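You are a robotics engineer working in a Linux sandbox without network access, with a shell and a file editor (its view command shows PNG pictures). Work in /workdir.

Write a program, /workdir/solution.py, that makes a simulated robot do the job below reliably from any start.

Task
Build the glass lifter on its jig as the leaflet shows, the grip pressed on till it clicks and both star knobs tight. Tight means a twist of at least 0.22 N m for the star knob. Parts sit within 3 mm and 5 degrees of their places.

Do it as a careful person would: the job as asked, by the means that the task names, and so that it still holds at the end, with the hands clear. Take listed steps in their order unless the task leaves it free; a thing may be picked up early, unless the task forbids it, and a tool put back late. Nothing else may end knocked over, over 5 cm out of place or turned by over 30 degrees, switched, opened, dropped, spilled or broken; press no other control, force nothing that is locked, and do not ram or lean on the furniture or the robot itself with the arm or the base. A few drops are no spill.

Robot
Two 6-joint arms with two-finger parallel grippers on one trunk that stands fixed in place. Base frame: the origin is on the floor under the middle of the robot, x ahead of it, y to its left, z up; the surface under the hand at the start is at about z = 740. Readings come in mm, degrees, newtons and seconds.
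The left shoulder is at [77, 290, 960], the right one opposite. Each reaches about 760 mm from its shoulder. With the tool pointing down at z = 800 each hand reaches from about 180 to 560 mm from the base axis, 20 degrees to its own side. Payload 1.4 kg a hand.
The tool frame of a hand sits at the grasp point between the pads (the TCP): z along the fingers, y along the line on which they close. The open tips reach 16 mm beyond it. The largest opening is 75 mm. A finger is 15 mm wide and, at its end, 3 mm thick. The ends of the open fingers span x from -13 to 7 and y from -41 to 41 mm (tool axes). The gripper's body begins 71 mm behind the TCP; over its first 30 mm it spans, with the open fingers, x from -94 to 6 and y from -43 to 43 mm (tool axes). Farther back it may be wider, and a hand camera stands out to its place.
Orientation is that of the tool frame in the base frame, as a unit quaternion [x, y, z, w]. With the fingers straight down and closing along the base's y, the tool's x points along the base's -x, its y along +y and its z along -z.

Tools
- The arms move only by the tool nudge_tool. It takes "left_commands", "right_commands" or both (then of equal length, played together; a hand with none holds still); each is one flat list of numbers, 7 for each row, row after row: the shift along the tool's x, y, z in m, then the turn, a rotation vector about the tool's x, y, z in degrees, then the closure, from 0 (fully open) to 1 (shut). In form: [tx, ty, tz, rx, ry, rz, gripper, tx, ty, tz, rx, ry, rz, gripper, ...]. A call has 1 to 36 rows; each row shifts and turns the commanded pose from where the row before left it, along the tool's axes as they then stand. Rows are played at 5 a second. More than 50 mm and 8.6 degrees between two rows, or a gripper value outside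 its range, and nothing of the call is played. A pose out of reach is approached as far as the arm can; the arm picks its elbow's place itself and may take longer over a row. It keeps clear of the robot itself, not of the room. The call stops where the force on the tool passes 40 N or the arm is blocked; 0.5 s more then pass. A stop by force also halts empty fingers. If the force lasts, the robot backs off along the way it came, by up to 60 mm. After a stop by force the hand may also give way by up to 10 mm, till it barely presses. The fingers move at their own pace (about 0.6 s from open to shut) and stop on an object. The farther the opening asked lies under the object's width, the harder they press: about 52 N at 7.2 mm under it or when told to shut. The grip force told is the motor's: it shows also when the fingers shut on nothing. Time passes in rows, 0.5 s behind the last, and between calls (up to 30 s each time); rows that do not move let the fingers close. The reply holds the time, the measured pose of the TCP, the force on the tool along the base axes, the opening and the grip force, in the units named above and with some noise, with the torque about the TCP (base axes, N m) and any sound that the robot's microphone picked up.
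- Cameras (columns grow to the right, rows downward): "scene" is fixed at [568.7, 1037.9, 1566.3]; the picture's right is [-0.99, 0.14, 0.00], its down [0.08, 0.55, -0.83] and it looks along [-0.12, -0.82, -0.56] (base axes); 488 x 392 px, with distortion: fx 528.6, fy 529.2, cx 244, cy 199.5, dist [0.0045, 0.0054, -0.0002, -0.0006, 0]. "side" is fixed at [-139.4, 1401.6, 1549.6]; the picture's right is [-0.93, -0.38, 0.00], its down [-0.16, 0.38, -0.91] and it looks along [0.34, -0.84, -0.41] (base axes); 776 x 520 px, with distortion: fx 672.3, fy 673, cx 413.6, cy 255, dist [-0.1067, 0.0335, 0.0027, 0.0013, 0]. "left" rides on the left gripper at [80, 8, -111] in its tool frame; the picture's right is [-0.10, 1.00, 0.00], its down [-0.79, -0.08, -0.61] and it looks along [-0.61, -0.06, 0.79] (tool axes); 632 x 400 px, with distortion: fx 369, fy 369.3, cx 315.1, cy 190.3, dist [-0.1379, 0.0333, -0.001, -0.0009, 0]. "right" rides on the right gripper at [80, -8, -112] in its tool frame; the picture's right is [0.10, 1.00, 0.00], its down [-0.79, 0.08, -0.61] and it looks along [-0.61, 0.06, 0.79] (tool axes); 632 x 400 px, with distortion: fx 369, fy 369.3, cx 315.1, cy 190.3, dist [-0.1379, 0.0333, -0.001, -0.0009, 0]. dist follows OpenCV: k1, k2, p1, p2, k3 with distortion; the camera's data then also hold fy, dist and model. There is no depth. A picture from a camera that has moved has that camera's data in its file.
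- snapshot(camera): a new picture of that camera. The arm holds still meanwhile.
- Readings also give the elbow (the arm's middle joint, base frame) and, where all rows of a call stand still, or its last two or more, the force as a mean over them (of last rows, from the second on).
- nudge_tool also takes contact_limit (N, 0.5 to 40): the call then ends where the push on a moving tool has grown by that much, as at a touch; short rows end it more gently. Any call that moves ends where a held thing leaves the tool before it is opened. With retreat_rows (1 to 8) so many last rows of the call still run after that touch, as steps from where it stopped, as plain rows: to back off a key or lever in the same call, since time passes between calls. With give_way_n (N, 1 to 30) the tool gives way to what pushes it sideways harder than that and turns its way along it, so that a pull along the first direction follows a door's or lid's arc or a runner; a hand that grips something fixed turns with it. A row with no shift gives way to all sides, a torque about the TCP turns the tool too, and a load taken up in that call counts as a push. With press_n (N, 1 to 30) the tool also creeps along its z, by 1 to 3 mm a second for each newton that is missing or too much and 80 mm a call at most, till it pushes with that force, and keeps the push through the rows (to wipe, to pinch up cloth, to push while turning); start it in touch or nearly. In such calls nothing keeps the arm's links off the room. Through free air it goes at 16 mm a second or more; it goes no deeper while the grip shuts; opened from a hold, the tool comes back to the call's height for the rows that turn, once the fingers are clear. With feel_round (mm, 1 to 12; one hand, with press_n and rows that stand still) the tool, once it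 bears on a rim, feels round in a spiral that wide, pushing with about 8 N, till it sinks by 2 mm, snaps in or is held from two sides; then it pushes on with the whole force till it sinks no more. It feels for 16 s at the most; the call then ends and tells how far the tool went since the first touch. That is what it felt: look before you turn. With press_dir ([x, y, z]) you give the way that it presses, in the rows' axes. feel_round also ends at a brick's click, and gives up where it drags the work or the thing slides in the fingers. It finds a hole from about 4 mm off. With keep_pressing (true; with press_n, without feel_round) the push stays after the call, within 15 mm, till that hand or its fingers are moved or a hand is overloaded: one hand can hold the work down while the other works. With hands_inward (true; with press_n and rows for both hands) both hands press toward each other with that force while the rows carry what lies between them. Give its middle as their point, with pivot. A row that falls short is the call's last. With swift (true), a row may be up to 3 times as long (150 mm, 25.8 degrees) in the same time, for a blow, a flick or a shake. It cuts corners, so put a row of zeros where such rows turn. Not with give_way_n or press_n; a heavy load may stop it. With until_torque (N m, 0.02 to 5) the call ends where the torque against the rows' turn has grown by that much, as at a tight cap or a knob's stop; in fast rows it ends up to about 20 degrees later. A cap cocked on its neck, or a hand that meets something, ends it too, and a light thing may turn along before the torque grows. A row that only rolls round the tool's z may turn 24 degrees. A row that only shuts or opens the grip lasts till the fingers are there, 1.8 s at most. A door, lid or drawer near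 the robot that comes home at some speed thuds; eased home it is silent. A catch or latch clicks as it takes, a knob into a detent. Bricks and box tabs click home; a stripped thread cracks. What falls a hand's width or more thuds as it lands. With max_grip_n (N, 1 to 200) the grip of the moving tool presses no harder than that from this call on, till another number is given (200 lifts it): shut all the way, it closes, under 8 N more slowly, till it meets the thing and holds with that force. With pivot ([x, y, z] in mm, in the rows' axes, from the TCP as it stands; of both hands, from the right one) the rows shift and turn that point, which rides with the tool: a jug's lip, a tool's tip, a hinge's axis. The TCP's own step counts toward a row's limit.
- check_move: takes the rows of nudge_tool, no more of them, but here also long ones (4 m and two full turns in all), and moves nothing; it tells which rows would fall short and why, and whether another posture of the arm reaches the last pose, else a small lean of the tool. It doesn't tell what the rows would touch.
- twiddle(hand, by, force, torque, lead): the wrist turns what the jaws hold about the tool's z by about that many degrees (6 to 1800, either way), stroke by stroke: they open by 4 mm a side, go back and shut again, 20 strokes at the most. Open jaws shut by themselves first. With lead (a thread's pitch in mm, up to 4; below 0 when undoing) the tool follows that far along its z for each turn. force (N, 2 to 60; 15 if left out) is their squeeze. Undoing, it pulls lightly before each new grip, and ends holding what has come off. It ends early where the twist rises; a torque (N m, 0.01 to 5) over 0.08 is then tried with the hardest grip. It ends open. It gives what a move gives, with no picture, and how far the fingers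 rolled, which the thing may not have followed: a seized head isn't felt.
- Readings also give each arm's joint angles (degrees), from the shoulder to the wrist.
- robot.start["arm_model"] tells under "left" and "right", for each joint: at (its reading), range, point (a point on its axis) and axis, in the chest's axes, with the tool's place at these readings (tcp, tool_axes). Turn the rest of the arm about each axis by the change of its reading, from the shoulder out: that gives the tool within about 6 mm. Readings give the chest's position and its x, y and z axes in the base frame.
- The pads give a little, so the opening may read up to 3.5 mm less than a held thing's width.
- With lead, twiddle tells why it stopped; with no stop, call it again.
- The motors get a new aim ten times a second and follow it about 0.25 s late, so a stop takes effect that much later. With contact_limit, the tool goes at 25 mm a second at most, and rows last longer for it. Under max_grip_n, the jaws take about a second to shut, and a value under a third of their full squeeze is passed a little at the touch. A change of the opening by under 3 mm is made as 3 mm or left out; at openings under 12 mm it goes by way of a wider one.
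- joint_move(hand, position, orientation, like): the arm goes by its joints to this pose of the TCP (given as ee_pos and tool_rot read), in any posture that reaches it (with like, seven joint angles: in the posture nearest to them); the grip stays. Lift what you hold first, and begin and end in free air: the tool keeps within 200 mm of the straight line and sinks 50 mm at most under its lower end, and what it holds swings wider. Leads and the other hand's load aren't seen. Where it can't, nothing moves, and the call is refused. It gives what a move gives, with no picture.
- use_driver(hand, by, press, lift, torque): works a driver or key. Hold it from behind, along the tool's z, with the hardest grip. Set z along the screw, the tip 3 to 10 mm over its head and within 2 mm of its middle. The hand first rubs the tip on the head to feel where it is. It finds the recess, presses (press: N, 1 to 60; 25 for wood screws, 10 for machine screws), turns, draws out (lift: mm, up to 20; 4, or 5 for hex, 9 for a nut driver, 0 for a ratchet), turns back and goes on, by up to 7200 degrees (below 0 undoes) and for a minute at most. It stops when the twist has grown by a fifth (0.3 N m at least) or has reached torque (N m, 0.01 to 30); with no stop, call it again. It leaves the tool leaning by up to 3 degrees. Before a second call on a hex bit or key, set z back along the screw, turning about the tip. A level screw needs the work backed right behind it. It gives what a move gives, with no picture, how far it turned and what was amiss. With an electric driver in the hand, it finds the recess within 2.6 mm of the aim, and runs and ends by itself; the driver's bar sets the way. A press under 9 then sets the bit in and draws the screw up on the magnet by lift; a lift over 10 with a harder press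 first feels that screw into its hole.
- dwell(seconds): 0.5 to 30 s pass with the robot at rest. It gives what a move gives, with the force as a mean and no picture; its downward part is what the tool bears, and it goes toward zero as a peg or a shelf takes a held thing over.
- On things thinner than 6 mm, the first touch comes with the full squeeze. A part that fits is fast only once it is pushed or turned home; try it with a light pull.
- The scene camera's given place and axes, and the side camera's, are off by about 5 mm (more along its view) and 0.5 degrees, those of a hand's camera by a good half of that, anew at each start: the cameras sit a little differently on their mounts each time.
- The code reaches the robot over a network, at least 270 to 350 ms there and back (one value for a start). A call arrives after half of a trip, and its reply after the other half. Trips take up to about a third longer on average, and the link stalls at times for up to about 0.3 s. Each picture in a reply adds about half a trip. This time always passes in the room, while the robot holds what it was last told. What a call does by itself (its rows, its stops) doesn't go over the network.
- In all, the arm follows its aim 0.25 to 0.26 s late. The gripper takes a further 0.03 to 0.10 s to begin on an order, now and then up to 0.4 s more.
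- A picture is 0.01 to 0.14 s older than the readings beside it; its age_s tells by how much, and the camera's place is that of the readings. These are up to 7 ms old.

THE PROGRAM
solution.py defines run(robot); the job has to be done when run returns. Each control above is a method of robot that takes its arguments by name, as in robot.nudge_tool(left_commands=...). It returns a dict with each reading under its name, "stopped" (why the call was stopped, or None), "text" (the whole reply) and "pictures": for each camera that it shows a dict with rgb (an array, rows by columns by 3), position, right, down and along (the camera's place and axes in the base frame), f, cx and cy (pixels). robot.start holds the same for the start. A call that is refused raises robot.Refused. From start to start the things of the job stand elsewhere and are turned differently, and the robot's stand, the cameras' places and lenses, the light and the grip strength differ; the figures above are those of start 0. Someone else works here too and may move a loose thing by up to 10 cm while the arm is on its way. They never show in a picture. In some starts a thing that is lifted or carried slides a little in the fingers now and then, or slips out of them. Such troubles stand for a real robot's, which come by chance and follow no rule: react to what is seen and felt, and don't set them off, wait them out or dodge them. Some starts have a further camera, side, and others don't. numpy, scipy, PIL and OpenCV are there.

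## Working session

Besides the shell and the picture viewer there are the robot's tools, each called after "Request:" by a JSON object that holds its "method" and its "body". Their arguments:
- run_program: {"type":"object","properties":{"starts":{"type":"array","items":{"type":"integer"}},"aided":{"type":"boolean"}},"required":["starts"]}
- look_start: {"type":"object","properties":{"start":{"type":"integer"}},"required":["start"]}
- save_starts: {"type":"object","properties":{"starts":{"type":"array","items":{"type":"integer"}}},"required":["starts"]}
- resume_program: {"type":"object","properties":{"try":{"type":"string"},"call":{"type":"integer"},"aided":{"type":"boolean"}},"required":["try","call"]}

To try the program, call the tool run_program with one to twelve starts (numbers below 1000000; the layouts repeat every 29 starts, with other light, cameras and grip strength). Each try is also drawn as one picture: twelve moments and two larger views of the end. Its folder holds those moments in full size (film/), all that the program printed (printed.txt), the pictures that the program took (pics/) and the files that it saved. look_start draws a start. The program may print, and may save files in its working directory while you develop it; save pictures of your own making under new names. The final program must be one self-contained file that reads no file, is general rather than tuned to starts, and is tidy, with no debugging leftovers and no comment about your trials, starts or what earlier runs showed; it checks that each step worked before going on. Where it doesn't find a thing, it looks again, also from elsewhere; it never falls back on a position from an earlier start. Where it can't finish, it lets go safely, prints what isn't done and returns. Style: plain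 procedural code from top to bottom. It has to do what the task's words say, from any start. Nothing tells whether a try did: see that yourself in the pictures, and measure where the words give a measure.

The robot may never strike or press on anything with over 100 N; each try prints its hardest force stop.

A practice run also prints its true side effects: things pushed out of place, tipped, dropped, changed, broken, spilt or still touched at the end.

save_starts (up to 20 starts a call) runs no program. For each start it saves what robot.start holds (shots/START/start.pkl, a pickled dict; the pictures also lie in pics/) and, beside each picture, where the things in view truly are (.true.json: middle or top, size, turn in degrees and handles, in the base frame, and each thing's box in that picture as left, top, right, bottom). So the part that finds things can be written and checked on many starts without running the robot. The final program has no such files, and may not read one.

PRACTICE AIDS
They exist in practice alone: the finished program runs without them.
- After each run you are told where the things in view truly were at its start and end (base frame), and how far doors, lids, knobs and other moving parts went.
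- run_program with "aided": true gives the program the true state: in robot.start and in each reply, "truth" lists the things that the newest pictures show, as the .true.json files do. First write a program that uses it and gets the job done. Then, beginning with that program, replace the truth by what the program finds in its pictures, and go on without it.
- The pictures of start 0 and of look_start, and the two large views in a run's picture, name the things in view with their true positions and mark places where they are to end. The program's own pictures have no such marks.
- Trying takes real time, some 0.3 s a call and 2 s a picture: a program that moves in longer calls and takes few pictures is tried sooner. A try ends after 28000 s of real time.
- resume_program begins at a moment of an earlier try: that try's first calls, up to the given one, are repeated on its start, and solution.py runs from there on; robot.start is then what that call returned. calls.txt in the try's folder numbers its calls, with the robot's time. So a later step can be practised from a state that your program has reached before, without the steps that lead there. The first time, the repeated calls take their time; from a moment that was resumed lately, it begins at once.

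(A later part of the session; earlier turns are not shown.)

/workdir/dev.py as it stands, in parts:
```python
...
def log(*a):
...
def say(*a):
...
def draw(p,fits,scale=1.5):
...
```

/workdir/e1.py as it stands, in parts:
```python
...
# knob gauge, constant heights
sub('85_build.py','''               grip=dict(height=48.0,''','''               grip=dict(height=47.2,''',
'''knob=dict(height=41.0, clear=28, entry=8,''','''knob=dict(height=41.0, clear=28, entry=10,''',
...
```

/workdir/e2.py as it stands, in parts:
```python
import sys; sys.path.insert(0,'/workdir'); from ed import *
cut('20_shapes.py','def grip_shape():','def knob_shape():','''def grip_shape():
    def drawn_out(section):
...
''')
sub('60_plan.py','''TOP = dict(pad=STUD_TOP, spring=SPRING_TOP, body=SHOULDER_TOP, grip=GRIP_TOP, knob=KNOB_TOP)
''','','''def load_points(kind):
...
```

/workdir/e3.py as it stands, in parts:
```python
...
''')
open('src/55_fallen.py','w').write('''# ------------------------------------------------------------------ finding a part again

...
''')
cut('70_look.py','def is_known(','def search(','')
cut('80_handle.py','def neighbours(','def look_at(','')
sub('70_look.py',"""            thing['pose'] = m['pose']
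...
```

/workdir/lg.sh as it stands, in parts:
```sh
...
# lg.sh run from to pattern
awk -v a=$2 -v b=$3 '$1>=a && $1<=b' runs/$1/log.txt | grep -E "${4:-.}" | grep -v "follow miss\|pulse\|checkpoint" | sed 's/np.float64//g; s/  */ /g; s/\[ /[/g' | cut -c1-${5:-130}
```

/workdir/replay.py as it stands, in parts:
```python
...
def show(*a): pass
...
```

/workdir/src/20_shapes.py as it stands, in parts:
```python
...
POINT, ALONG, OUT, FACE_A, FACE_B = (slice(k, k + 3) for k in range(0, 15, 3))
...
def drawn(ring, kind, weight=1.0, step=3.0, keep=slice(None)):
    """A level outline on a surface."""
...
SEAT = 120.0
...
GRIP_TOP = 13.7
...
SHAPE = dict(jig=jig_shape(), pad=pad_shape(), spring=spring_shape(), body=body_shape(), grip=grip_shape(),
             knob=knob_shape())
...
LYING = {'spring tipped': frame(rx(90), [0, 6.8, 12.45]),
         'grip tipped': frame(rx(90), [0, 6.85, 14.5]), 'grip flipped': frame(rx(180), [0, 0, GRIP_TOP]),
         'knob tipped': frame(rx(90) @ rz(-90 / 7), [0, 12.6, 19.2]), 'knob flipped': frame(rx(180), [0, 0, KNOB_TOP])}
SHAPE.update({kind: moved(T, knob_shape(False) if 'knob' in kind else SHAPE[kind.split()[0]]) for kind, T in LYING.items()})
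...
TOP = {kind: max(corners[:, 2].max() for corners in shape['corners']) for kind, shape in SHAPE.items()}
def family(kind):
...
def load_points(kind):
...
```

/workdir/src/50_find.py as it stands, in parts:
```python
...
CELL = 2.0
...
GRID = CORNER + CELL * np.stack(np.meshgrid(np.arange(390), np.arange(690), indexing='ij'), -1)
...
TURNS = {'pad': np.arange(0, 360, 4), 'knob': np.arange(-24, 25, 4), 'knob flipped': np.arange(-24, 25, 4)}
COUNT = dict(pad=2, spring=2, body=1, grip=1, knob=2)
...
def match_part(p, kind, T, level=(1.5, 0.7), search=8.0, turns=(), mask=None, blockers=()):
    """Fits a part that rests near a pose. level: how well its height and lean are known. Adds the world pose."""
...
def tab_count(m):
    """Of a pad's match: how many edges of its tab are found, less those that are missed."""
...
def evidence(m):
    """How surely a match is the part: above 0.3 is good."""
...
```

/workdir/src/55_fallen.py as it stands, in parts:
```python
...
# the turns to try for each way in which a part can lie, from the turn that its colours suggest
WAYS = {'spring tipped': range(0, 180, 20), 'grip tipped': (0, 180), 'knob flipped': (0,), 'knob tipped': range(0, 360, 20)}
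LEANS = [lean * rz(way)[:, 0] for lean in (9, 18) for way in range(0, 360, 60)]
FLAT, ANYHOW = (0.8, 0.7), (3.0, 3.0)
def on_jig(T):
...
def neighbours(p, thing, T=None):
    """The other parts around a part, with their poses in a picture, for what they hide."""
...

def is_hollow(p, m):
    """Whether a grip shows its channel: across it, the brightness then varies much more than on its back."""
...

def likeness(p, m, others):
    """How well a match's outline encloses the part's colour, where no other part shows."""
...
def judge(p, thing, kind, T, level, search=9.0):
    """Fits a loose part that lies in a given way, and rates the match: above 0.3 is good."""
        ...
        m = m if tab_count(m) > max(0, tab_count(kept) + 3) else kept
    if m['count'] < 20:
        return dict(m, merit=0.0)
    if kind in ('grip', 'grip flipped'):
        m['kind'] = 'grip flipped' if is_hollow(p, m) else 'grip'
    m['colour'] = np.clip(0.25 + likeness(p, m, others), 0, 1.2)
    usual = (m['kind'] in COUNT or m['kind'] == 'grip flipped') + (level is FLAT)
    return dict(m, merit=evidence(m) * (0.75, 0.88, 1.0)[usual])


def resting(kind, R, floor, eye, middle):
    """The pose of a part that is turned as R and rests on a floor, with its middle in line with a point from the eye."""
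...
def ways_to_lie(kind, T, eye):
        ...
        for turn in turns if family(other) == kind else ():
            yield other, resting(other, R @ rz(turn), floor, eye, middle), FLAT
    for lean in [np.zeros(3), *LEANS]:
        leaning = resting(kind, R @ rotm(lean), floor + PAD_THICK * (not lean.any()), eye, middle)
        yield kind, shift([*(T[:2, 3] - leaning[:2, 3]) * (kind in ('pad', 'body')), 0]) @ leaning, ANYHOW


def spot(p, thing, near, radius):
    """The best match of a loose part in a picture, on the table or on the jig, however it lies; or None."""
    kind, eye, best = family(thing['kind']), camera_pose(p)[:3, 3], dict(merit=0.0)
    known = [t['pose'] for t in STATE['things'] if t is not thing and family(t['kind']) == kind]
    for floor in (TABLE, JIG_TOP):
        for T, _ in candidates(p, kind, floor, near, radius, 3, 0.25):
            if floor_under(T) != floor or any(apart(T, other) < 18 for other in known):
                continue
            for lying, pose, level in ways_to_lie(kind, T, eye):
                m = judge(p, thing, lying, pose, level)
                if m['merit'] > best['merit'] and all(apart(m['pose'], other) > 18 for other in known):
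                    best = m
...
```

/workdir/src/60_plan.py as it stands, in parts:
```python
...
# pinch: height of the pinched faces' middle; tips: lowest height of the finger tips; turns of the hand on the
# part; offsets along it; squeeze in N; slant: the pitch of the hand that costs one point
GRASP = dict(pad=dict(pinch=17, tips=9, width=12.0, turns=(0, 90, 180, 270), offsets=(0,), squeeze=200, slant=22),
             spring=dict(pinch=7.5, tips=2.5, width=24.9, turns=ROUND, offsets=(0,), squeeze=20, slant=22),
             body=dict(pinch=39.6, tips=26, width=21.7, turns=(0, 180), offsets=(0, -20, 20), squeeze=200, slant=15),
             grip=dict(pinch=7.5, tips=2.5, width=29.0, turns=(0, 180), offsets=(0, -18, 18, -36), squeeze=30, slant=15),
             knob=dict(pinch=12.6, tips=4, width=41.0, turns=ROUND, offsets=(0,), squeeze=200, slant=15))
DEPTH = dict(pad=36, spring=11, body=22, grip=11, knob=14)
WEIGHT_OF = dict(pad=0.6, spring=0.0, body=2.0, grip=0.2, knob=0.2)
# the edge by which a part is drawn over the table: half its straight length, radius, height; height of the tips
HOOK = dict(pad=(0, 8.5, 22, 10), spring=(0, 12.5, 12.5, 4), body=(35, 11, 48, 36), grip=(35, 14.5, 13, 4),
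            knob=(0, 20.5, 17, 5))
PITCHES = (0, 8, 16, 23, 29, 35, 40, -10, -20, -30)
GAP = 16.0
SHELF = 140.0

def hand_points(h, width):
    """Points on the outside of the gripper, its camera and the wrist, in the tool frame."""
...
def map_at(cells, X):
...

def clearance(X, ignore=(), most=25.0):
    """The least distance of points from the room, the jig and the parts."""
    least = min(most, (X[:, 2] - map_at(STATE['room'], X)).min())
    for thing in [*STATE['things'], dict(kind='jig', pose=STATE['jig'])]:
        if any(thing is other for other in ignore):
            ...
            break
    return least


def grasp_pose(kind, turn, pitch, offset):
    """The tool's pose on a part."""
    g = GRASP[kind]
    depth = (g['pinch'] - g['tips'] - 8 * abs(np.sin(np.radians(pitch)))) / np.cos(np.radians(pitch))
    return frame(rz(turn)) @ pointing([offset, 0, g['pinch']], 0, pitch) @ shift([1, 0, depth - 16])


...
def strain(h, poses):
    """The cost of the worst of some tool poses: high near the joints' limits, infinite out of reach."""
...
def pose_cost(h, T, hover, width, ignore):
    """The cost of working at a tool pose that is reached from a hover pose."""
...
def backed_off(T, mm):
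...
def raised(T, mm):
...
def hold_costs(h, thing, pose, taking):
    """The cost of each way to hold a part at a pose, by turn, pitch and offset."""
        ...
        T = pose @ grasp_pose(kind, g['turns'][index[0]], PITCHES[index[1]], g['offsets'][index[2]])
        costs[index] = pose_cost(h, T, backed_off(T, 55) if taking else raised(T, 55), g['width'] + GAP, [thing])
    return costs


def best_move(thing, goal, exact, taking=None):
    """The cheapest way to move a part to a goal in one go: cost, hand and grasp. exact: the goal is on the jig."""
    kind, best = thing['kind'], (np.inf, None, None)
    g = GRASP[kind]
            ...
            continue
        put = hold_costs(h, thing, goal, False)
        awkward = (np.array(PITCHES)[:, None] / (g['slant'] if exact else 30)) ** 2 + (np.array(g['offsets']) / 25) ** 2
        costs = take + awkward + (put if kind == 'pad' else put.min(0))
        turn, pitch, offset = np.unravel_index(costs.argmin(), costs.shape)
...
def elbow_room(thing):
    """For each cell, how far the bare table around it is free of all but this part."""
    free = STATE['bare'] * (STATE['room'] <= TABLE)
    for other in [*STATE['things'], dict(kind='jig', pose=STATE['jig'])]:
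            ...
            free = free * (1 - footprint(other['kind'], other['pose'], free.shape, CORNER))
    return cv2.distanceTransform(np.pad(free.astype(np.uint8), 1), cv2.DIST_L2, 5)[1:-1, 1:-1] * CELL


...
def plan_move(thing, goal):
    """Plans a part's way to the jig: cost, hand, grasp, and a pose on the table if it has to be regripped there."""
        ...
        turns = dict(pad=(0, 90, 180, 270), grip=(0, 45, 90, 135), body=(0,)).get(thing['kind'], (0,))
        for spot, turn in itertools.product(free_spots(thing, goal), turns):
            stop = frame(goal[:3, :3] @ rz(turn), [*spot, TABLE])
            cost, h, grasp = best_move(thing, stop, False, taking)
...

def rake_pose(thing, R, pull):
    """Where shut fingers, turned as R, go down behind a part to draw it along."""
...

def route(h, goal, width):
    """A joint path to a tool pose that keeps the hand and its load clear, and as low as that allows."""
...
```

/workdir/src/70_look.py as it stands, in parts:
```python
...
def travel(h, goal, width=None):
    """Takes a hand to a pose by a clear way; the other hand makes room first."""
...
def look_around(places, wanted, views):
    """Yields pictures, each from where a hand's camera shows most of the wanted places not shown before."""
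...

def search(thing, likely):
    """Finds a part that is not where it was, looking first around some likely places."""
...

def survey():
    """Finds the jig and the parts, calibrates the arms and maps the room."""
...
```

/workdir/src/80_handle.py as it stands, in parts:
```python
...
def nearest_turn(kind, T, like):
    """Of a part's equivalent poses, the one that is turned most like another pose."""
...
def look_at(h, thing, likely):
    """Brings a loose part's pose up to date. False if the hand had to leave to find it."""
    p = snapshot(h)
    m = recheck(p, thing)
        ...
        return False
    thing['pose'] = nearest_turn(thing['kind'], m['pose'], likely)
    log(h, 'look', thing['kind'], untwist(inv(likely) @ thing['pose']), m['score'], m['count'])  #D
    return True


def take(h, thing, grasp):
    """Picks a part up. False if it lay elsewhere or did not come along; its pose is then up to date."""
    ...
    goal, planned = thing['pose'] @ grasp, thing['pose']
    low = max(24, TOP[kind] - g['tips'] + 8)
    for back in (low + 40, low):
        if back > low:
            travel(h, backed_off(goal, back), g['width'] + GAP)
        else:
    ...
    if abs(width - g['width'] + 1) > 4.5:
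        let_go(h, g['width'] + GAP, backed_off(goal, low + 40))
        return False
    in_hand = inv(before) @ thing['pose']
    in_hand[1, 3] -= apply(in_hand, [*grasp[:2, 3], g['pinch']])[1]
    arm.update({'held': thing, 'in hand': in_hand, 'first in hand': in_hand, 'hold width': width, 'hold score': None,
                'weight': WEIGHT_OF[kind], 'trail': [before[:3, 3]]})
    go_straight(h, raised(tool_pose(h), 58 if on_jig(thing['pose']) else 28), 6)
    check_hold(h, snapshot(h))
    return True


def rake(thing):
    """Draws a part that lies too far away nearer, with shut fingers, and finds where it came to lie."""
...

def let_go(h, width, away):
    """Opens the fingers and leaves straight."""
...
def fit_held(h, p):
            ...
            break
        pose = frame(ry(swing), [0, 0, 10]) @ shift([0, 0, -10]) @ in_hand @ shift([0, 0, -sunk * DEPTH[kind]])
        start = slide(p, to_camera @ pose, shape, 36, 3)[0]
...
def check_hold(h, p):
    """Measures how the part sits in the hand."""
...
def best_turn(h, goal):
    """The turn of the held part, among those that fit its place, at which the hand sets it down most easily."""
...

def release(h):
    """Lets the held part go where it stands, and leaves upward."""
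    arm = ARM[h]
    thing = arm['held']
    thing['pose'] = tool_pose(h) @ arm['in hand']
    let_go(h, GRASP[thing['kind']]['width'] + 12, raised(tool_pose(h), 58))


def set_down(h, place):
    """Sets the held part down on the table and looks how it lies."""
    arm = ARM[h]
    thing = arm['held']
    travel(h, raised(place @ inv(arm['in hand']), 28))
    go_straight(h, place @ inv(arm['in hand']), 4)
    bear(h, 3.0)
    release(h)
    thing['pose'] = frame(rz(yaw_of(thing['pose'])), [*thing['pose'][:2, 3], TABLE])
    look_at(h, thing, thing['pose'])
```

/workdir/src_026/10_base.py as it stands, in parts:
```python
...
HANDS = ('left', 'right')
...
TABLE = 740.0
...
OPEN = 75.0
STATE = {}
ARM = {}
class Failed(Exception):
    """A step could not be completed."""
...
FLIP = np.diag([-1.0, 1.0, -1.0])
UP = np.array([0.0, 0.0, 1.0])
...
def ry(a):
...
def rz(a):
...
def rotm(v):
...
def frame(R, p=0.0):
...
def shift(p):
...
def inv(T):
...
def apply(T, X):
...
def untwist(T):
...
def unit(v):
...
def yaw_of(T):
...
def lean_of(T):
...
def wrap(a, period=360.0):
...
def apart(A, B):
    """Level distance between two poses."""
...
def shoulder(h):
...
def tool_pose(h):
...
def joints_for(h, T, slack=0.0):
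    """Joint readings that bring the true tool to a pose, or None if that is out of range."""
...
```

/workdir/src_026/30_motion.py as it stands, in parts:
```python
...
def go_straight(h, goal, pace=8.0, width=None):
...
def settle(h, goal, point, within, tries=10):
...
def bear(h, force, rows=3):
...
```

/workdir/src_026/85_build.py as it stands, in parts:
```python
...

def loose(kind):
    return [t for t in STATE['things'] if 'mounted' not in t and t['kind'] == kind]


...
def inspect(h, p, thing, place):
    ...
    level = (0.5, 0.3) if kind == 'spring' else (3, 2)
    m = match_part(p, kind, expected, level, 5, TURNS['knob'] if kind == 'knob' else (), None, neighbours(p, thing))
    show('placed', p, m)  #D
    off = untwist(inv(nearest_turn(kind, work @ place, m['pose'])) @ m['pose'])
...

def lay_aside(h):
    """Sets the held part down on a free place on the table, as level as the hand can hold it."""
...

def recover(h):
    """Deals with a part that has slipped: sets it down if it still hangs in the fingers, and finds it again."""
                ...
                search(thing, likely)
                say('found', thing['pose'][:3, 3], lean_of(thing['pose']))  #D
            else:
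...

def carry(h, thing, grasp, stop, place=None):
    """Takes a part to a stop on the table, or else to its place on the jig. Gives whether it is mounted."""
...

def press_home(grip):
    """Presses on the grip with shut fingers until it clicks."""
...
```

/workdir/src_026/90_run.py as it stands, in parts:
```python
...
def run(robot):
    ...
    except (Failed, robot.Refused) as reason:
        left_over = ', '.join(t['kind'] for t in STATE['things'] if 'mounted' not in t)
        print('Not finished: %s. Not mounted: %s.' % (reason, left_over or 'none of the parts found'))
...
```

View /workdir/tmp/m.png

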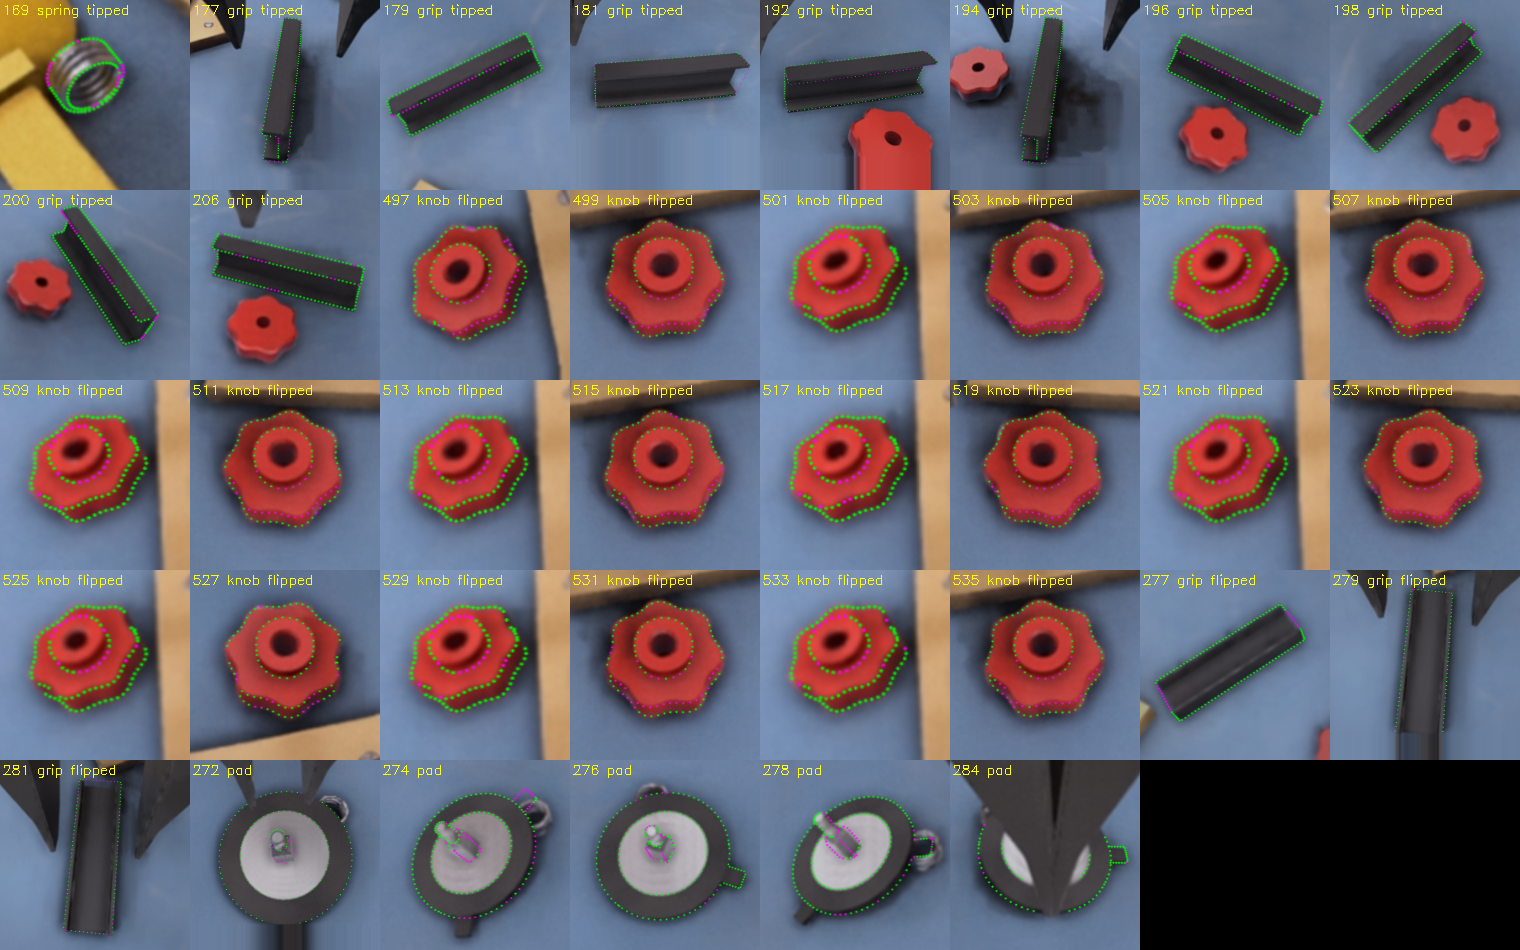

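```bash
cd /workdir; cat > e4.py <<'EOF'
import sys; sys.path.insert(0,'/workdir'); from ed import *
sub('20_shapes.py',"[0, 12.6, 19.2]","[0, 9, 19.2]")
cut('55_fallen.py','def is_hollow(','def likeness(','''def faces_wrongly(p, m):
    """Whether a grip's match takes its open side for its back, or the reverse: only the back is evenly bright."""
    T = m['T'] @ LYING.get(m['kind'], np.eye(4))
    facing = unit(inv(T)[:3, 3])[2]
    x, y = np.meshgrid(np.arange(-42.0, 43, 2), np.arange(-10.0, 11))
    X = apply(T, np.dstack([x, y, 0 * x + GRIP_TOP * (facing > 0)]))
    u = project(p, X)
    seen = in_view(p, X, u, p['mask']).all(0)
    if seen.sum() < 6 or abs(facing) < 0.35:
        return False
    return (np.ptp(np.log(np.median(sample(p['image'], u).mean(2)[:, seen], 1) + 4)) > 0.3) == (facing > 0)


''')
sub('55_fallen.py',"""WAYS = {'spring tipped': range(0, 180, 20), 'grip tipped': (0, 180), 'knob flipped': (0,), 'knob tipped': range(0, 360, 20)}
""","""WAYS = {'spring tipped': range(0, 180, 20), 'grip tipped': (0, 180), 'grip flipped': (0,),
        'knob tipped': range(0, 360, 20), 'knob flipped': (0,)}
""",
"""    if m['count'] < 20:
        return dict(m, merit=0.0)
    if kind in ('grip', 'grip flipped'):
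        m['kind'] = 'grip flipped' if is_hollow(p, m) else 'grip'
    m['colour'] = np.clip(0.25 + likeness(p, m, others), 0, 1.2)
    usual = (m['kind'] in COUNT or m['kind'] == 'grip flipped') + (level is FLAT)
    return dict(m, merit=evidence(m) * (0.75, 0.88, 1.0)[usual])
""","""    if m['count'] < 20 or (level is not FLAT and gap_to_things(apply(m['pose'], load_points(kind)), [thing], 8) > 6):
        return dict(m, score=0.0, merit=0.0)
    if family(kind) == 'grip' and faces_wrongly(p, m):
        m['score'] *= 0.65
    m['colour'] = np.clip(0.25 + likeness(p, m, others), 0, 1.2)
    doubts = (kind in LYING) + (level is not FLAT) + 3 * (kind == 'pad' and tab_count(m) < 2)
    return dict(m, merit=evidence(m) * 0.87 ** doubts)
""",
"""            yield other, resting(other, R @ rz(turn), floor, eye, middle), FLAT
""","""            for level, rise in ((FLAT, 0), (ANYHOW, 4)):
                yield other, resting(other, R @ rz(turn), floor + rise, eye, middle), level
""",
"""        yield kind, shift([*(T[:2, 3] - leaning[:2, 3]) * (kind in ('pad', 'body')), 0]) @ leaning, ANYHOW
""","""        yield kind, shift([*(T[:2, 3] - leaning[:2, 3]) * (kind in ('pad', 'body')), 0]) @ leaning, ANYHOW
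""",
"""    known = [t['pose'] for t in STATE['things'] if t is not thing and family(t['kind']) == kind]
""","""    known = [t['pose'] for t in STATE['things'] if t is not thing and family(t['kind']) == kind]
    if 'bound for' in thing:
        m = judge(p, thing, kind, thing['bound for'], ANYHOW, 5.0)
        best = m if m['score'] > 0.7 and m['share'] > 0.5 else best
""",
"""                m = judge(p, thing, lying, pose, level)
""","""                if level is not FLAT and gap_to_things(apply(pose, load_points(lying)), [thing], 20) > 15:
                    continue
                m = judge(p, thing, lying, pose, level)
""")
sub('60_plan.py',"""# part; offsets along it; squeeze in N; slant: the pitch of the hand that costs one point
""","""# part; offsets along it; squeeze in N; slant: how far the hand's pitch may be from the best one for one point of cost
""",
"""tips=2.5, width=29.0, turns=(0, 180), offsets=(0, -18, 18, -36)""","""tips=2, width=29.0, turns=(0, 180), offsets=(0, -18, 18, -36)""",
"""DEPTH = dict(""","""GRASP.update({'spring tipped': dict(GRASP['spring'], pinch=19, tips=12, width=13.6, turns=(0, 180), squeeze=12),
              'grip tipped': dict(GRASP['grip'], pinch=23, tips=16, width=13.7, offsets=(0, -18, 18), squeeze=20),
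              'knob tipped': dict(GRASP['knob'], pinch=21, tips=14, width=18.0, turns=(0, 180), squeeze=30),
              'grip flipped': dict(GRASP['grip'], pinch=7, offsets=(-38,), slant=8, pitch=40),
              'knob flipped': dict(GRASP['knob'], pinch=6.5, tips=2, slant=8, pitch=40)})
DEPTH = dict(""",
"""# the edge by which a part is drawn over the table: half its straight length, radius, height; height of the tips
HOOK = dict(pad=(0, 8.5, 22, 10), spring=(0, 12.5, 12.5, 4), body=(35, 11, 48, 36), grip=(35, 14.5, 13, 4),
            knob=(0, 20.5, 17, 5))
""","""RAKE_TIPS = dict(pad=10, spring=4, body=36, grip=4, knob=5)
""",
"GAP = 16.0\n","GAP, NARROW_GAP = 16.0, 7.0\n",
'''def clearance(X, ignore=(), most=25.0):
    """The least distance of points from the room, the jig and the parts."""
    least = min(most, (X[:, 2] - map_at(STATE['room'], X)).min())
''','''def gap_to_things(X, ignore, least):
    """The least distance of points from the jig and the parts, if that is under a given one."""
''',
'''    return least


def grasp_pose(''','''    return least


def clearance(X, ignore=()):
    """The least distance of points from the room, the jig and the parts."""
    return gap_to_things(X, ignore, min(25.0, (X[:, 2] - map_at(STATE['room'], X)).min()))


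def grasp_pose(''',
'''g['width'] + GAP, [thing])
    return costs
''','''g['width'] + GAP, [thing])
        if taking and costs[index] == np.inf:
            costs[index] = 4 + pose_cost(h, T, backed_off(T, 55), g['width'] + NARROW_GAP, [thing])
    return costs
''',
'''    """The cheapest way to move a part to a goal in one go: cost, hand and grasp. exact: the goal is on the jig."""
''','''    """The cheapest way to move a part to a goal, if any, in one go: cost, hand and grasp. exact: it must be level there."""
''',
'''        put = hold_costs(h, thing, goal, False)
        awkward = (np.array(PITCHES)[:, None] / (g['slant'] if exact else 30)) ** 2 + (np.array(g['offsets']) / 25) ** 2
''','''        put = np.zeros_like(take) if goal is None else hold_costs(h, thing, goal, False)
        slant = (np.array(PITCHES)[:, None] - g.get('pitch', 0)) / (g['slant'] if exact else 30)
        awkward = slant ** 2 + (np.array(g['offsets']) / 25) ** 2
''',
'''    """For each cell, how far the bare table around it is free of all but this part."""
''','''    """For each cell, how far the bare table around it is free of all but this part; below 0 where it is not free."""
''',
'''    return cv2.distanceTransform(np.pad(free.astype(np.uint8), 1), cv2.DIST_L2, 5)[1:-1, 1:-1] * CELL
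''','''    free = np.pad(free.astype(np.uint8), 1)
    return (cv2.distanceTransform(free, cv2.DIST_L2, 5) - cv2.distanceTransform(1 - free, cv2.DIST_L2, 5))[1:-1, 1:-1] * CELL
''')
cut('60_plan.py','def rake_pose(','def route(','''def hook_point(thing, R, pull, aside):
    """Where, from a part's middle, fingers that are turned as R meet it when they come along a line beside that middle."""
    X, across = SHAPE[thing['kind']]['edges'][:, POINT] @ thing['pose'][:3, :3].T, np.cross(UP, pull)
    X = X[(X[:, 2] > RAKE_TIPS[family(thing['kind'])]) & (np.abs(X @ across - aside) < 9)]
    if not len(X):
        return np.zeros(3)
    first = X[(X[:, 2] * (R[:, 2] @ pull) / R[2, 2] - X @ pull).argmax()]
    return first + (aside - first @ across) * across


def rake_pose(thing, R, pull, aside):
    """Where shut fingers, turned as R, go down behind a part to draw it along."""
    hook, tips = hook_point(thing, R, pull, aside), RAKE_TIPS[family(thing['kind'])]
    corners = np.array([[-9, 0, 16], [7, 0, 16]]) @ R.T
    lowest = corners[:, 2].min()
    rise = max(0.0, (hook[2] - tips - corners[:, 2].mean() + lowest) / -R[2, 2])
    touch = R @ [-1 - 0.3 * rise, 0, 16 - rise]
    return frame(R, thing['pose'][:3, 3] + (hook - touch) * [1, 1, 0] - 12 * pull + (tips - lowest) * UP)


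def drawn_along(thing, R, pull, aside, length):
    """The poses of a part, one for every 10 mm that it is drawn. Hooked beside its middle, a grip swings round."""
    T, hook, turn, poses = thing['pose'], hook_point(thing, R, pull, aside) * [1, 1, 0], 0.0, []
    for gone in np.arange(0, length + 1, 10):
        lever = rz(turn) @ hook
        poses.append(frame(rz(turn) @ T[:3, :3], T[:3, 3] + hook + gone * pull - lever))
        turn += np.degrees(10 * np.cross(lever, pull)[2] / (30 ** 2 + lever @ lever)) * (aside != 0)
    return poses


def reach_needed(h, kind, T):
    """How far out a hand must go to get behind a part; within easy reach, no less is counted."""
    out = T[:2, 3] - shoulder(h)[:2]
    return max(485, np.linalg.norm(out) + 25 * abs(T[:2, 0] @ unit(out)) * (family(kind) == 'grip'))


def plan_rake(thing):
    """Plans how to draw a part nearer or into the open: cost, hand, turn of the tool, way, line and length of the pull."""
    kind, pose, best = thing['kind'], thing['pose'], (np.inf, None, None, None, None, None)
    free, points = elbow_room(thing), load_points(kind)
    for h, lean, roll, bearing in itertools.product(HANDS, (0, 20, 30, 38, 45, 51, 56, 61), range(-105, 106, 15), (-20, 0, 20)):
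        out = (pose[:3, 3] - shoulder(h)) * [1, 1, 0]
        R = rz(np.degrees(np.arctan2(out[1], out[0])) + bearing) @ ry(-lean) @ rz(roll) @ FLIP
        inward = unit(R[:, 1] * [1, 1, 0]) * (-1 if R[:, 1] @ out > 0 else 1)
        if strain(h, [frame(R, pose[:3, 3] + 16 * (UP - R[:, 2]))]) == np.inf:
            continue
        for swerve, aside in itertools.product((0, -12, 12) if lean else (0, 180), (0, -22, 22) if family(kind) == 'grip' else (0,)):
            pull = rz(swerve) @ inward
            slant = np.degrees(np.arcsin(min(1, abs(pose[:3, 0] @ pull)))) * (family(kind) in ('grip', 'body'))
            start = rake_pose(thing, R, pull, aside)
            if 38 < slant < (91 if aside else 78) or strain(h, [start]) == np.inf:
                continue
            poses = drawn_along(thing, R, pull, aside, 40 if aside else 160)
            gaps = np.array([map_at(free, apply(T, points)).min() for T in poses])
            needed = np.array([reach_needed(h, kind, T) for T in poses])
            worth = (needed[0] - needed) / 12 - np.arange(len(poses)) / 10 - np.clip(30 - gaps, 0, None) / 6
            worth = np.where(np.minimum.accumulate(gaps) >= min(gaps[0] - 2, 12), worth - worth[0], 0)
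            length = 10.0 * worth.argmax()
            cost = (lean / 40) ** 2 + (wrap(swerve, 180) / 10) ** 2 + (min(slant, 30) / 18) ** 2 - worth.max()
            if length and cost < best[0]:
                cost += max(pose_cost(h, T, raised(T, 35), 0, [thing])
                            for T in (shift(s * pull) @ start for s in np.linspace(0, length + 8, 4)))
                best = min(best, (cost, h, R, pull, aside, length), key=lambda plan: plan[0])
    return best


''')
cut('70_look.py','def search(','def survey(','''def look_for(thing, likely, views, enough):
    """Looks for a part, first around some likely places, till a match is good enough. Gives the best one, or None."""
    places, found = GRID[5::10, 5::10].reshape(-1, 2), []
    off = np.linalg.norm(places[:, None] - np.array(likely)[None, :, :2], axis=2).min(1)
    inside = (STATE['room'][5::10, 5::10].ravel() <= TABLE) & (places[:, 0] < 800) & (np.abs(places[:, 1] + 100) < 620)
    for p in look_around(places, inside * (0.004 + np.exp(-(off / 110) ** 4)), views):
        m = spot(p, thing, None, 0.0)
        show('search', p, m)  #D
        m and log('spotted', m['kind'], m['pose'][:3, 3], lean_of(m['pose']), m['score'], m['merit'])  #D
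        found += [m] if m else []
        if m and m['merit'] > enough:
            break
    return max(found, key=lambda m: m['merit'], default=None)


def search(thing, likely):
    """Finds a part that is not where it was; a doubtful match is looked at again."""
    m = look_for(thing, likely, 12, 0.45)
    if m is None:
        raise Failed('a %s cannot be found' % family(thing['kind']))
    if m['merit'] < 0.7:
        m = max(m, look_for(thing, [m['pose'][:3, 3]], 3, 0.7) or m, key=lambda tried: tried['merit'])
    thing.update(kind=m['kind'], pose=m['pose'])


''')
sub('80_handle.py','''    """Brings a loose part's pose up to date. False if the hand had to leave to find it."""
''','''    """Brings a loose part's pose up to date. False if it lies on another side, or the hand had to leave to find it."""
''','''    thing['pose'] = nearest_turn(thing['kind'], m['pose'], likely)
    log(h, 'look', thing['kind'], untwist(inv(likely) @ thing['pose']), m['score'], m['count'])  #D
    return True
''','''    same = m['kind'] == thing['kind']
    thing.update(kind=m['kind'], pose=nearest_turn(m['kind'], m['pose'], likely))
    log(h, 'look', thing['kind'], untwist(inv(likely) @ thing['pose']), m['score'], m['count'])  #D
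    return same
''',
'''    low = max(24, TOP[kind] - g['tips'] + 8)
''','''    low, opening = max(24, TOP[kind] - g['tips'] + 8), g['width'] + GAP
    if pose_cost(h, goal, backed_off(goal, 55), opening, [thing]) == np.inf:
        opening = g['width'] + NARROW_GAP
''',
"travel(h, backed_off(goal, back), g['width'] + GAP)","travel(h, backed_off(goal, back), opening)",
'''        let_go(h, g['width'] + GAP, backed_off(goal, low + 40))
        return False
''','''        let_go(h, opening, backed_off(goal, low + 40))
        look_at(h, thing, thing['pose'])
        return False
    if not on_jig(thing['pose']) and lean_of(thing['pose']) < 3:
        thing['home'] = thing['pose']
''',
"WEIGHT_OF[kind]","WEIGHT_OF[family(kind)]",
'''    check_hold(h, snapshot(h))
    return True
''','''    if kind not in LYING:
        check_hold(h, snapshot(h))
    return True
''',
"sunk * DEPTH[kind]","sunk * DEPTH[family(kind)]")
cut('80_handle.py','def rake(','def let_go(','''def rake(thing, plan):
    """Draws a part over the table with shut fingers, and finds where it came to lie."""
    _, h, R, pull, aside, length = plan
    log('rake', thing['kind'], plan[0], h, 180 - lean_of(R), pull, aside, length)  #D
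    planned = thing['pose']
    travel(h, raised(rake_pose(thing, R, pull, aside), 35), 0.0)
    if not look_at(h, thing, planned):
        return
    start = rake_pose(thing, R, pull, aside)
    end = shift((length + 8) * pull) @ start
    if apart(thing['pose'], planned) > 15 or any(joints_for(h, T, 3) is None for T in (start, end)):
        return
    go_straight(h, raised(start, 14), 6)
    go_straight(h, start, 3)
    settle(h, start, [0, 0, 16], (2.0, 1.2, 4.0, 4.0), 4)
    go_straight(h, end, 6)
    show('raked', snapshot(h))  #D
    go_straight(h, shift(35 * UP - 8 * pull) @ end, 6)
    thing['pose'] = drawn_along(thing, R, pull, aside, length)[-1]
    look_at(h, thing, thing['pose'])


''')
cut('80_handle.py','def release(',None,'''def release(h):
    """Lets the held part go where it stands. The hand leaves upward, or backward if the part is to topple."""
    arm = ARM[h]
    thing, T = arm['held'], tool_pose(h)
    thing.update(kind=family(thing['kind']), pose=T @ arm['in hand'] @ LYING.get(thing['kind'], np.eye(4)))
    let_go(h, min(OPEN, arm['hold width'] + 13), raised(T, 58) if lean_of(thing['pose']) < 15 else backed_off(T, 58))


def set_down(h, goal):
    """Sets the held part down on the table, at a pose of the tool, and looks how it lies."""
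    thing = ARM[h]['held']
    travel(h, raised(goal, 28))
    go_straight(h, goal, 4)
    bear(h, 3.0)
    show('down', snapshot(h))  #D
    release(h)
    T = thing['pose']
    thing['pose'] = frame(rz(yaw_of(rotm(unit(np.cross(T[:3, 2], UP)) * lean_of(T)) @ T[:3, :3])), [*T[:2, 3], TABLE])
    look_at(h, thing, thing['pose'])


def lay_aside(h):
    """Sets the held part down on a free place on the table, as nearly upright as the hand can turn it."""
    arm = ARM[h]
    thing, in_hand = arm['held'], arm['in hand']
    now = thing['pose'] = tool_pose(h) @ in_hand
    up = (in_hand @ LYING.get(thing['kind'], np.eye(4)))[:3, 2]
    axis, full = unit(np.cross(up, UP) + [0, 1e-6, 0]), np.degrees(np.arccos(np.clip(-up[2], -1, 1)))
    load, hand = apply(in_hand, load_points(thing['kind'])), hand_points(h, arm['width'] + 13)
    home, options = thing.get('home', now), []
    for tilt in {min(full, tilt) for tilt in (0, 15, 28, 40, 46, 52, 58, 66, 74, 82)}:
        R = FLIP @ rotm(-tilt * axis)
        drop = max(0.0, (load @ R[2]).min() - (hand @ R[2]).min() + 1)
        middle = [*(R @ (load.min(0) + load.max(0)) / 2)[:2], (load @ R[2]).min() - drop]
        for place, turn in itertools.product([*free_spots(thing, now), home[:2, 3], now[:2, 3]], range(0, 360, 30)):
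            T = frame(rz(turn + yaw_of(home) - yaw_of(R @ in_hand[:3, :3])), [*place, TABLE]) @ frame(R, -np.array(middle))
            cost = min(pose_cost(h, raised(T, 3), raised(T, 55), arm['width'] + 13, [thing]), 40 + strain(h, [T]))
            if cost < np.inf:
                crowded = 30 - gap_to_things(apply(T, load), [thing], 30)
                options.append((cost + (full - tilt) / 4 + drop / 2 + crowded / 6 + 20 * (crowded > 29), T, full - tilt, drop))
    if not options:
        raise Failed('there is no place for a %s' % family(thing['kind']))
    log(h, 'lay aside', thing['kind'], full, [round(float(v), 1) for v in np.array(min(options, key=lambda option: option[0]), object)[[0, 2, 3]]])  #D
    set_down(h, min(options, key=lambda option: option[0])[1])


''')
cut('85_build.py','def lay_aside(','def recover(','')
cut('85_build.py','def carry(','def press_home(','''def carry(h, thing, grasp, stop=None, place=None):
    """Takes a part to a stop on the table, else to its place on the jig, else aside. Gives whether it is mounted."""
    try:
        if not take(h, thing, grasp):
            return False
        if stop is not None:
            set_down(h, stop @ best_turn(h, stop) @ inv(ARM[h]['in hand']))
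        elif place is not None:
            thing['bound for'] = STATE['jig'] @ place
            return put(h, place)
        else:
            lay_aside(h)
    except Slipped:
        recover(h)
    except Failed as reason:
        say('carry failed:', reason)  #D
        if not ARM[h]['held']:
            raise
        recover(h)
    return False


def make_room(thing):
    """Helps a part that no hand can take: draws it to a better place, or else puts its nearest loose neighbour aside."""
    plan = plan_rake(thing)
    if plan[0] < np.inf:
        return rake(thing, plan)
    for other in sorted(loose(), key=lambda t: apart(t['pose'], thing['pose']))[1:]:
        if gap_to_things(apply(thing['pose'], load_points(thing['kind'])), [t for t in STATE['things'] if t is not other], 60) < 60:
            _, h, grasp = best_move(other, None, True)
            if h is not None:
                other.pop('home', None)
                return carry(h, other, grasp)
    raise Failed('a %s lies out of reach' % family(thing['kind']))


def set_right(thing):
    """Takes up a part that has fallen over, or lies on the jig, and stands it on the table."""
    cost, h, grasp = best_move(thing, None, True)
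    log('set right', thing['kind'], cost, h, h and 180 - lean_of(grasp))  #D
    if h is None:
        make_room(thing)
    else:
        carry(h, thing, grasp)


def gather():
    """Brings those parts nearer that could hardly be taken once the first ones stand on the jig."""
    for thing in sorted(STATE['things'], key=distance_out):
        kind = family(thing['kind'])
        goal = STATE['jig'] @ drawn_place(kind, ENDS[kind][0] * np.sign(thing['pose'][1, 3] - STATE['jig'][1, 3]))
        earlier = [dict(kind=other, pose=STATE['jig'] @ drawn_place(other, end))
                   for other in list(ENDS)[:list(ENDS).index(kind)] for end in ENDS[other]]
        for _ in range(5):
            STATE['things'] += earlier
            later = min(hold_costs(h, thing, thing['pose'], True).min() for h in HANDS)
            del STATE['things'][len(STATE['things']) - len(earlier):]
            if later < 3.5 or distance_out(thing) < 480 or not earlier or thing['kind'] in LYING:
                break
            stops = [frame(goal[:3, :3] if kind == 'body' else rz(yaw_of(thing['pose']) + turn), [*place, TABLE])
                     for place in free_spots(thing, goal) for turn in ((0, 45, -45) if kind == 'grip' else (0,))]
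            cost, h, grasp, stop = min([(*best_move(thing, stop, False), stop) for stop in stops]
                                       + [(np.inf, None, None, None)], key=lambda plan: plan[0])
            log('gather', kind, distance_out(thing), later, cost, h)  #D
            plan = plan_rake(thing) if cost > 5.5 else [np.inf]
            if plan[0] < (2 if h else np.inf):
                rake(thing, plan)
            elif h is None:
                break
            else:
                carry(h, thing, grasp, stop)


def mount(kind):
    """Puts one more part of a kind in its place, righting, regripping or drawing it nearer as needed. Gives the part."""
    for _ in range(20):
        astray = [t for t in loose() if t['kind'] in LYING or (t['kind'] != kind and on_jig(t['pose']))]
        if astray:
            set_right(astray[0])
            continue
        taken = [np.sign(round(t['mounted'][0, 3] / SEAT)) for t in mounted(kind)]
        pairs = zip(sorted(loose(kind), key=lambda t: -t['pose'][1, 3]), [e for e in ENDS[kind] if e not in taken])
        thing, end = min(pairs, key=lambda pair: distance_out(pair[0]))
        place = place_of(kind, end)
        cost, h, grasp, stop = plan_move(thing, STATE['jig'] @ place)
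        log('plan', kind, end, cost, h, h and 180 - lean_of(grasp), stop is not None)  #D
        if h is None:
            make_room(thing)
        elif carry(h, thing, grasp, stop, place):
            return thing
    raise Failed('a %s does not go into its place' % kind)


''')
sub('85_build.py','''def loose(kind):
    return [t for t in STATE['things'] if 'mounted' not in t and t['kind'] == kind]
''','''def loose(kind=None):
    return [t for t in STATE['things'] if 'mounted' not in t and kind in (None, t['kind'])]
''',
'''    m = match_part(p, kind, expected, level, 5, TURNS['knob'] if kind == 'knob' else (), None, neighbours(p, thing))
''','''    turns, others = TURNS['knob'] if kind == 'knob' else (), neighbours(p, thing)
    m = max((match_part(p, kind, expected, level, search, turns, None, others) for search in (1.5, 5)), key=lambda tried: tried['score'])
    if kind == 'pad' and tab_count(m) < -4:
        m = judge(p, thing, kind, m['pose'], FLAT, 3.0)
''',
"say('found', thing['pose']","say('found', thing['kind'], thing['pose']")
sub('60_plan.py',"for spot, turn in itertools.product(free_spots(thing, goal), turns):","for place, turn in itertools.product(free_spots(thing, goal), turns):","[*spot, TABLE])","[*place, TABLE])")
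sub('80_handle.py',"    home, options = thing.get('home', now), []\n","    home, options = thing.get('home', now), []\n    places = [*free_spots(thing, now), home[:2, 3], now[:2, 3]]\n",
"itertools.product([*free_spots(thing, now), home[:2, 3], now[:2, 3]], range(0, 360, 30))","itertools.product(places, range(0, 360, 30))")
sub('85_build.py','''        if gap_to_things(apply(thing['pose'], load_points(thing['kind'])), [t for t in STATE['things'] if t is not other], 60) < 60:
            _, h, grasp = best_move(other, None, True)
            if h is not None:
                other.pop('home', None)
                return carry(h, other, grasp)
''','''        gap = np.linalg.norm(apply(other['pose'], load_points(other['kind']))[:, :2] - thing['pose'][:2, 3], axis=1).min()
        _, h, grasp = best_move(other, None, True)
        if gap < 90 and h is not None:
            return carry(h, other, grasp)
''')
sub('90_run.py',"t['kind'] for t in STATE['things'] if 'mounted' not in t","family(t['kind']) for t in loose()")
EOF
python e4.py && python build.py m_c.py; cat > t48.py <<'EOF'
exec(open('t47.py').read().split("if __name__")[0])
ims=case('026_start69','grip',176,196)+case('023_start36','grip',273,281)+case('022_start29','body',486,517,names=('search','look_','recheck'))
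sheet(ims)
K=pickle.load(open('runs/026_start76/kept.pkl','rb'))
for k in K:
    if k['name']=='placed' and 260<k['call']<700:
        h,p=load(k); th=[t for t in k['things'] if t['kind']=='grip'][0]; ARM[h]['held']=None
        print(inspect(h,p,th,place_of('grip',0)),end=' ')
EOF
rm -f tmp/m.png; python t48.py 2>&1 | sed 's/array//; s/np.float64//g' | cut -c1-140; grep "grip placed" tmp/log.txt | cut -c11-
```

```text
026_start69 177 look_grip ('grip tipped', ([ 582., -327.,  740.]), 0, 58, 0.9, 1.07, (0.93)) 5.5
026_start69 179 search ('grip tipped', ([ 581., -328.,  739.]), 1, 58, 0.9, 1.15, (1.0)) 2.2
026_start69 181 look_grip ('grip tipped', ([ 581., -328.,  739.]), 1, 58, 0.85, 1.19, (0.92)) 2.4
026_start69 192 look_grip ('grip tipped', ([ 502., -440.,  739.]), 1, 62, 0.85, 1.19, (0.92)) 3.4
026_start69 194 look_grip ('grip tipped', ([ 501., -437.,  740.]), 0, 62, 0.92, 0.93, (0.85)) 2.7
026_start69 196 search ('grip tipped', ([ 503., -438.,  739.]), 1, 62, 0.9, 1.16, (1.01)) 2.1
023_start36 277 search ('grip flipped', ([ 478., -321.,  739.]), 0, 66, 0.99, 1.13, (1.18)) 4.7
023_start36 279 look_grip ('grip flipped', ([ 479., -322.,  742.]), 0, 65, 1.0, 1.19, (1.21)) 4.2
023_start36 281 look_grip ('grip flipped', ([ 479., -319.,  742.]), 0, 66, 0.98, 1.16, (1.19)) 4.9
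022_start29 486 search ('body', ([503., -36., 757.]), 0, 89, 0.81, 1.15, (0.79)) 5.8
022_start29 488 search ('body', ([505., -34., 758.]), 1, 89, 0.78, 0.83, (0.61)) 5.7
022_start29 490 search ('body', ([506., -40., 754.]), 1, 88, 0.93, 1.14, (0.67)) 6.2
022_start29 493 search None 4.7
022_start29 496 search None 0.8
022_start29 499 search None 0.4
022_start29 502 search ('body', ([505., -40., 759.]), 0, 89, 0.87, 1.17, (0.83)) 7.5
022_start29 505 search None 0.5
022_start29 508 search None 0.3
022_start29 511 search None 0.3
022_start29 514 search ('body', ([505., -37., 759.]), 0, 89, 0.91, 1.19, (0.66)) 6.4
022_start29 517 search None 0.3
False False False False False False False False False False False True 
 grip placed [ 0.4  1.1  4.6 -3.   3.5 -2.8] 0.58 66
 grip placed [ 0.   0.9  4.4 -3.   4.1 -3.2] 0.59 67
 grip placed [ 0.8  2.6  7.1 -2.6  2.6 -2.1] 0.65 73
 grip placed [ 0.2  0.9  5.  -3.1  4.3 -3.4] 0.58 65
 grip placed [ 0.6  1.3  5.4 -3.6  3.9 -3.1] 0.61 68
 grip placed [-0.6 -1.1  1.8 -7.1  3.4 -2.4] 0.85 92
 grip placed [ 0.1  0.6  3.5 -3.2  3.4 -2.6] 0.6 68
 grip placed [ 0.3  1.2  4.4 -3.2  3.5 -2.9] 0.63 70
 grip placed [-0.6 -0.8  0.9 -5.6  3.2 -2.6] 0.72 77
 grip placed [-0.2 -0.9  1.  -5.6  1.8 -1.6] 0.76 85
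 grip placed [-0.5 -1.4  0.6 -5.   0.7 -0.6] 0.95 104
 grip placed [-0.1 -1.4 -0.5 -2.6 -0.2 -0.2] 1.0 106
```

```bash
cd /workdir; cat > t49.py <<'EOF'
exec(open('t47.py').read().split("if __name__")[0])
K=pickle.load(open('runs/026_start76/kept.pkl','rb')); ims=[]
for k in K:
    if k['name']=='placed' and k['call'] in (273,422,666,692):
        h,p=load(k); th=[t for t in k['things'] if t['kind']=='grip'][0]; ARM[h]['held']=None
        work=locate_work(h,p,[th]); E=work@place_of('grip',0); m=fit(p,inv(camera_pose(p))@E,SHAPE['grip'],[1,.5,1,1.5,1,.7],None,(2.5,2),None,neighbours(p,th))
        print(m['score'],untwist(inv(E)@camera_pose(p)@m['T']))
        q=dict(p,image=255*(p['image']/255)**.6); u=project(p,m['T'][:3,3]); ims.append(cv2.rotate(cv2.getRectSubPix(draw(q,[m],3),(700,260),tuple(3*u)),cv2.ROTATE_180))
sheet(ims,2)
EOF
rm -f tmp/m.png; python t49.py
```

```text
0.9910714285714286 [-0.01 -0.17 -0.55  0.37 -0.22  0.11]
0.7142857142857143 [-0.2  -0.58 -0.29  0.98 -0.74 -0.28]
0.8392857142857143 [-0.28 -0.6   1.13 -2.24  0.44 -0.14]
1.0 [-0.2  -0.86  0.15 -1.3  -0.11 -0.22]
```

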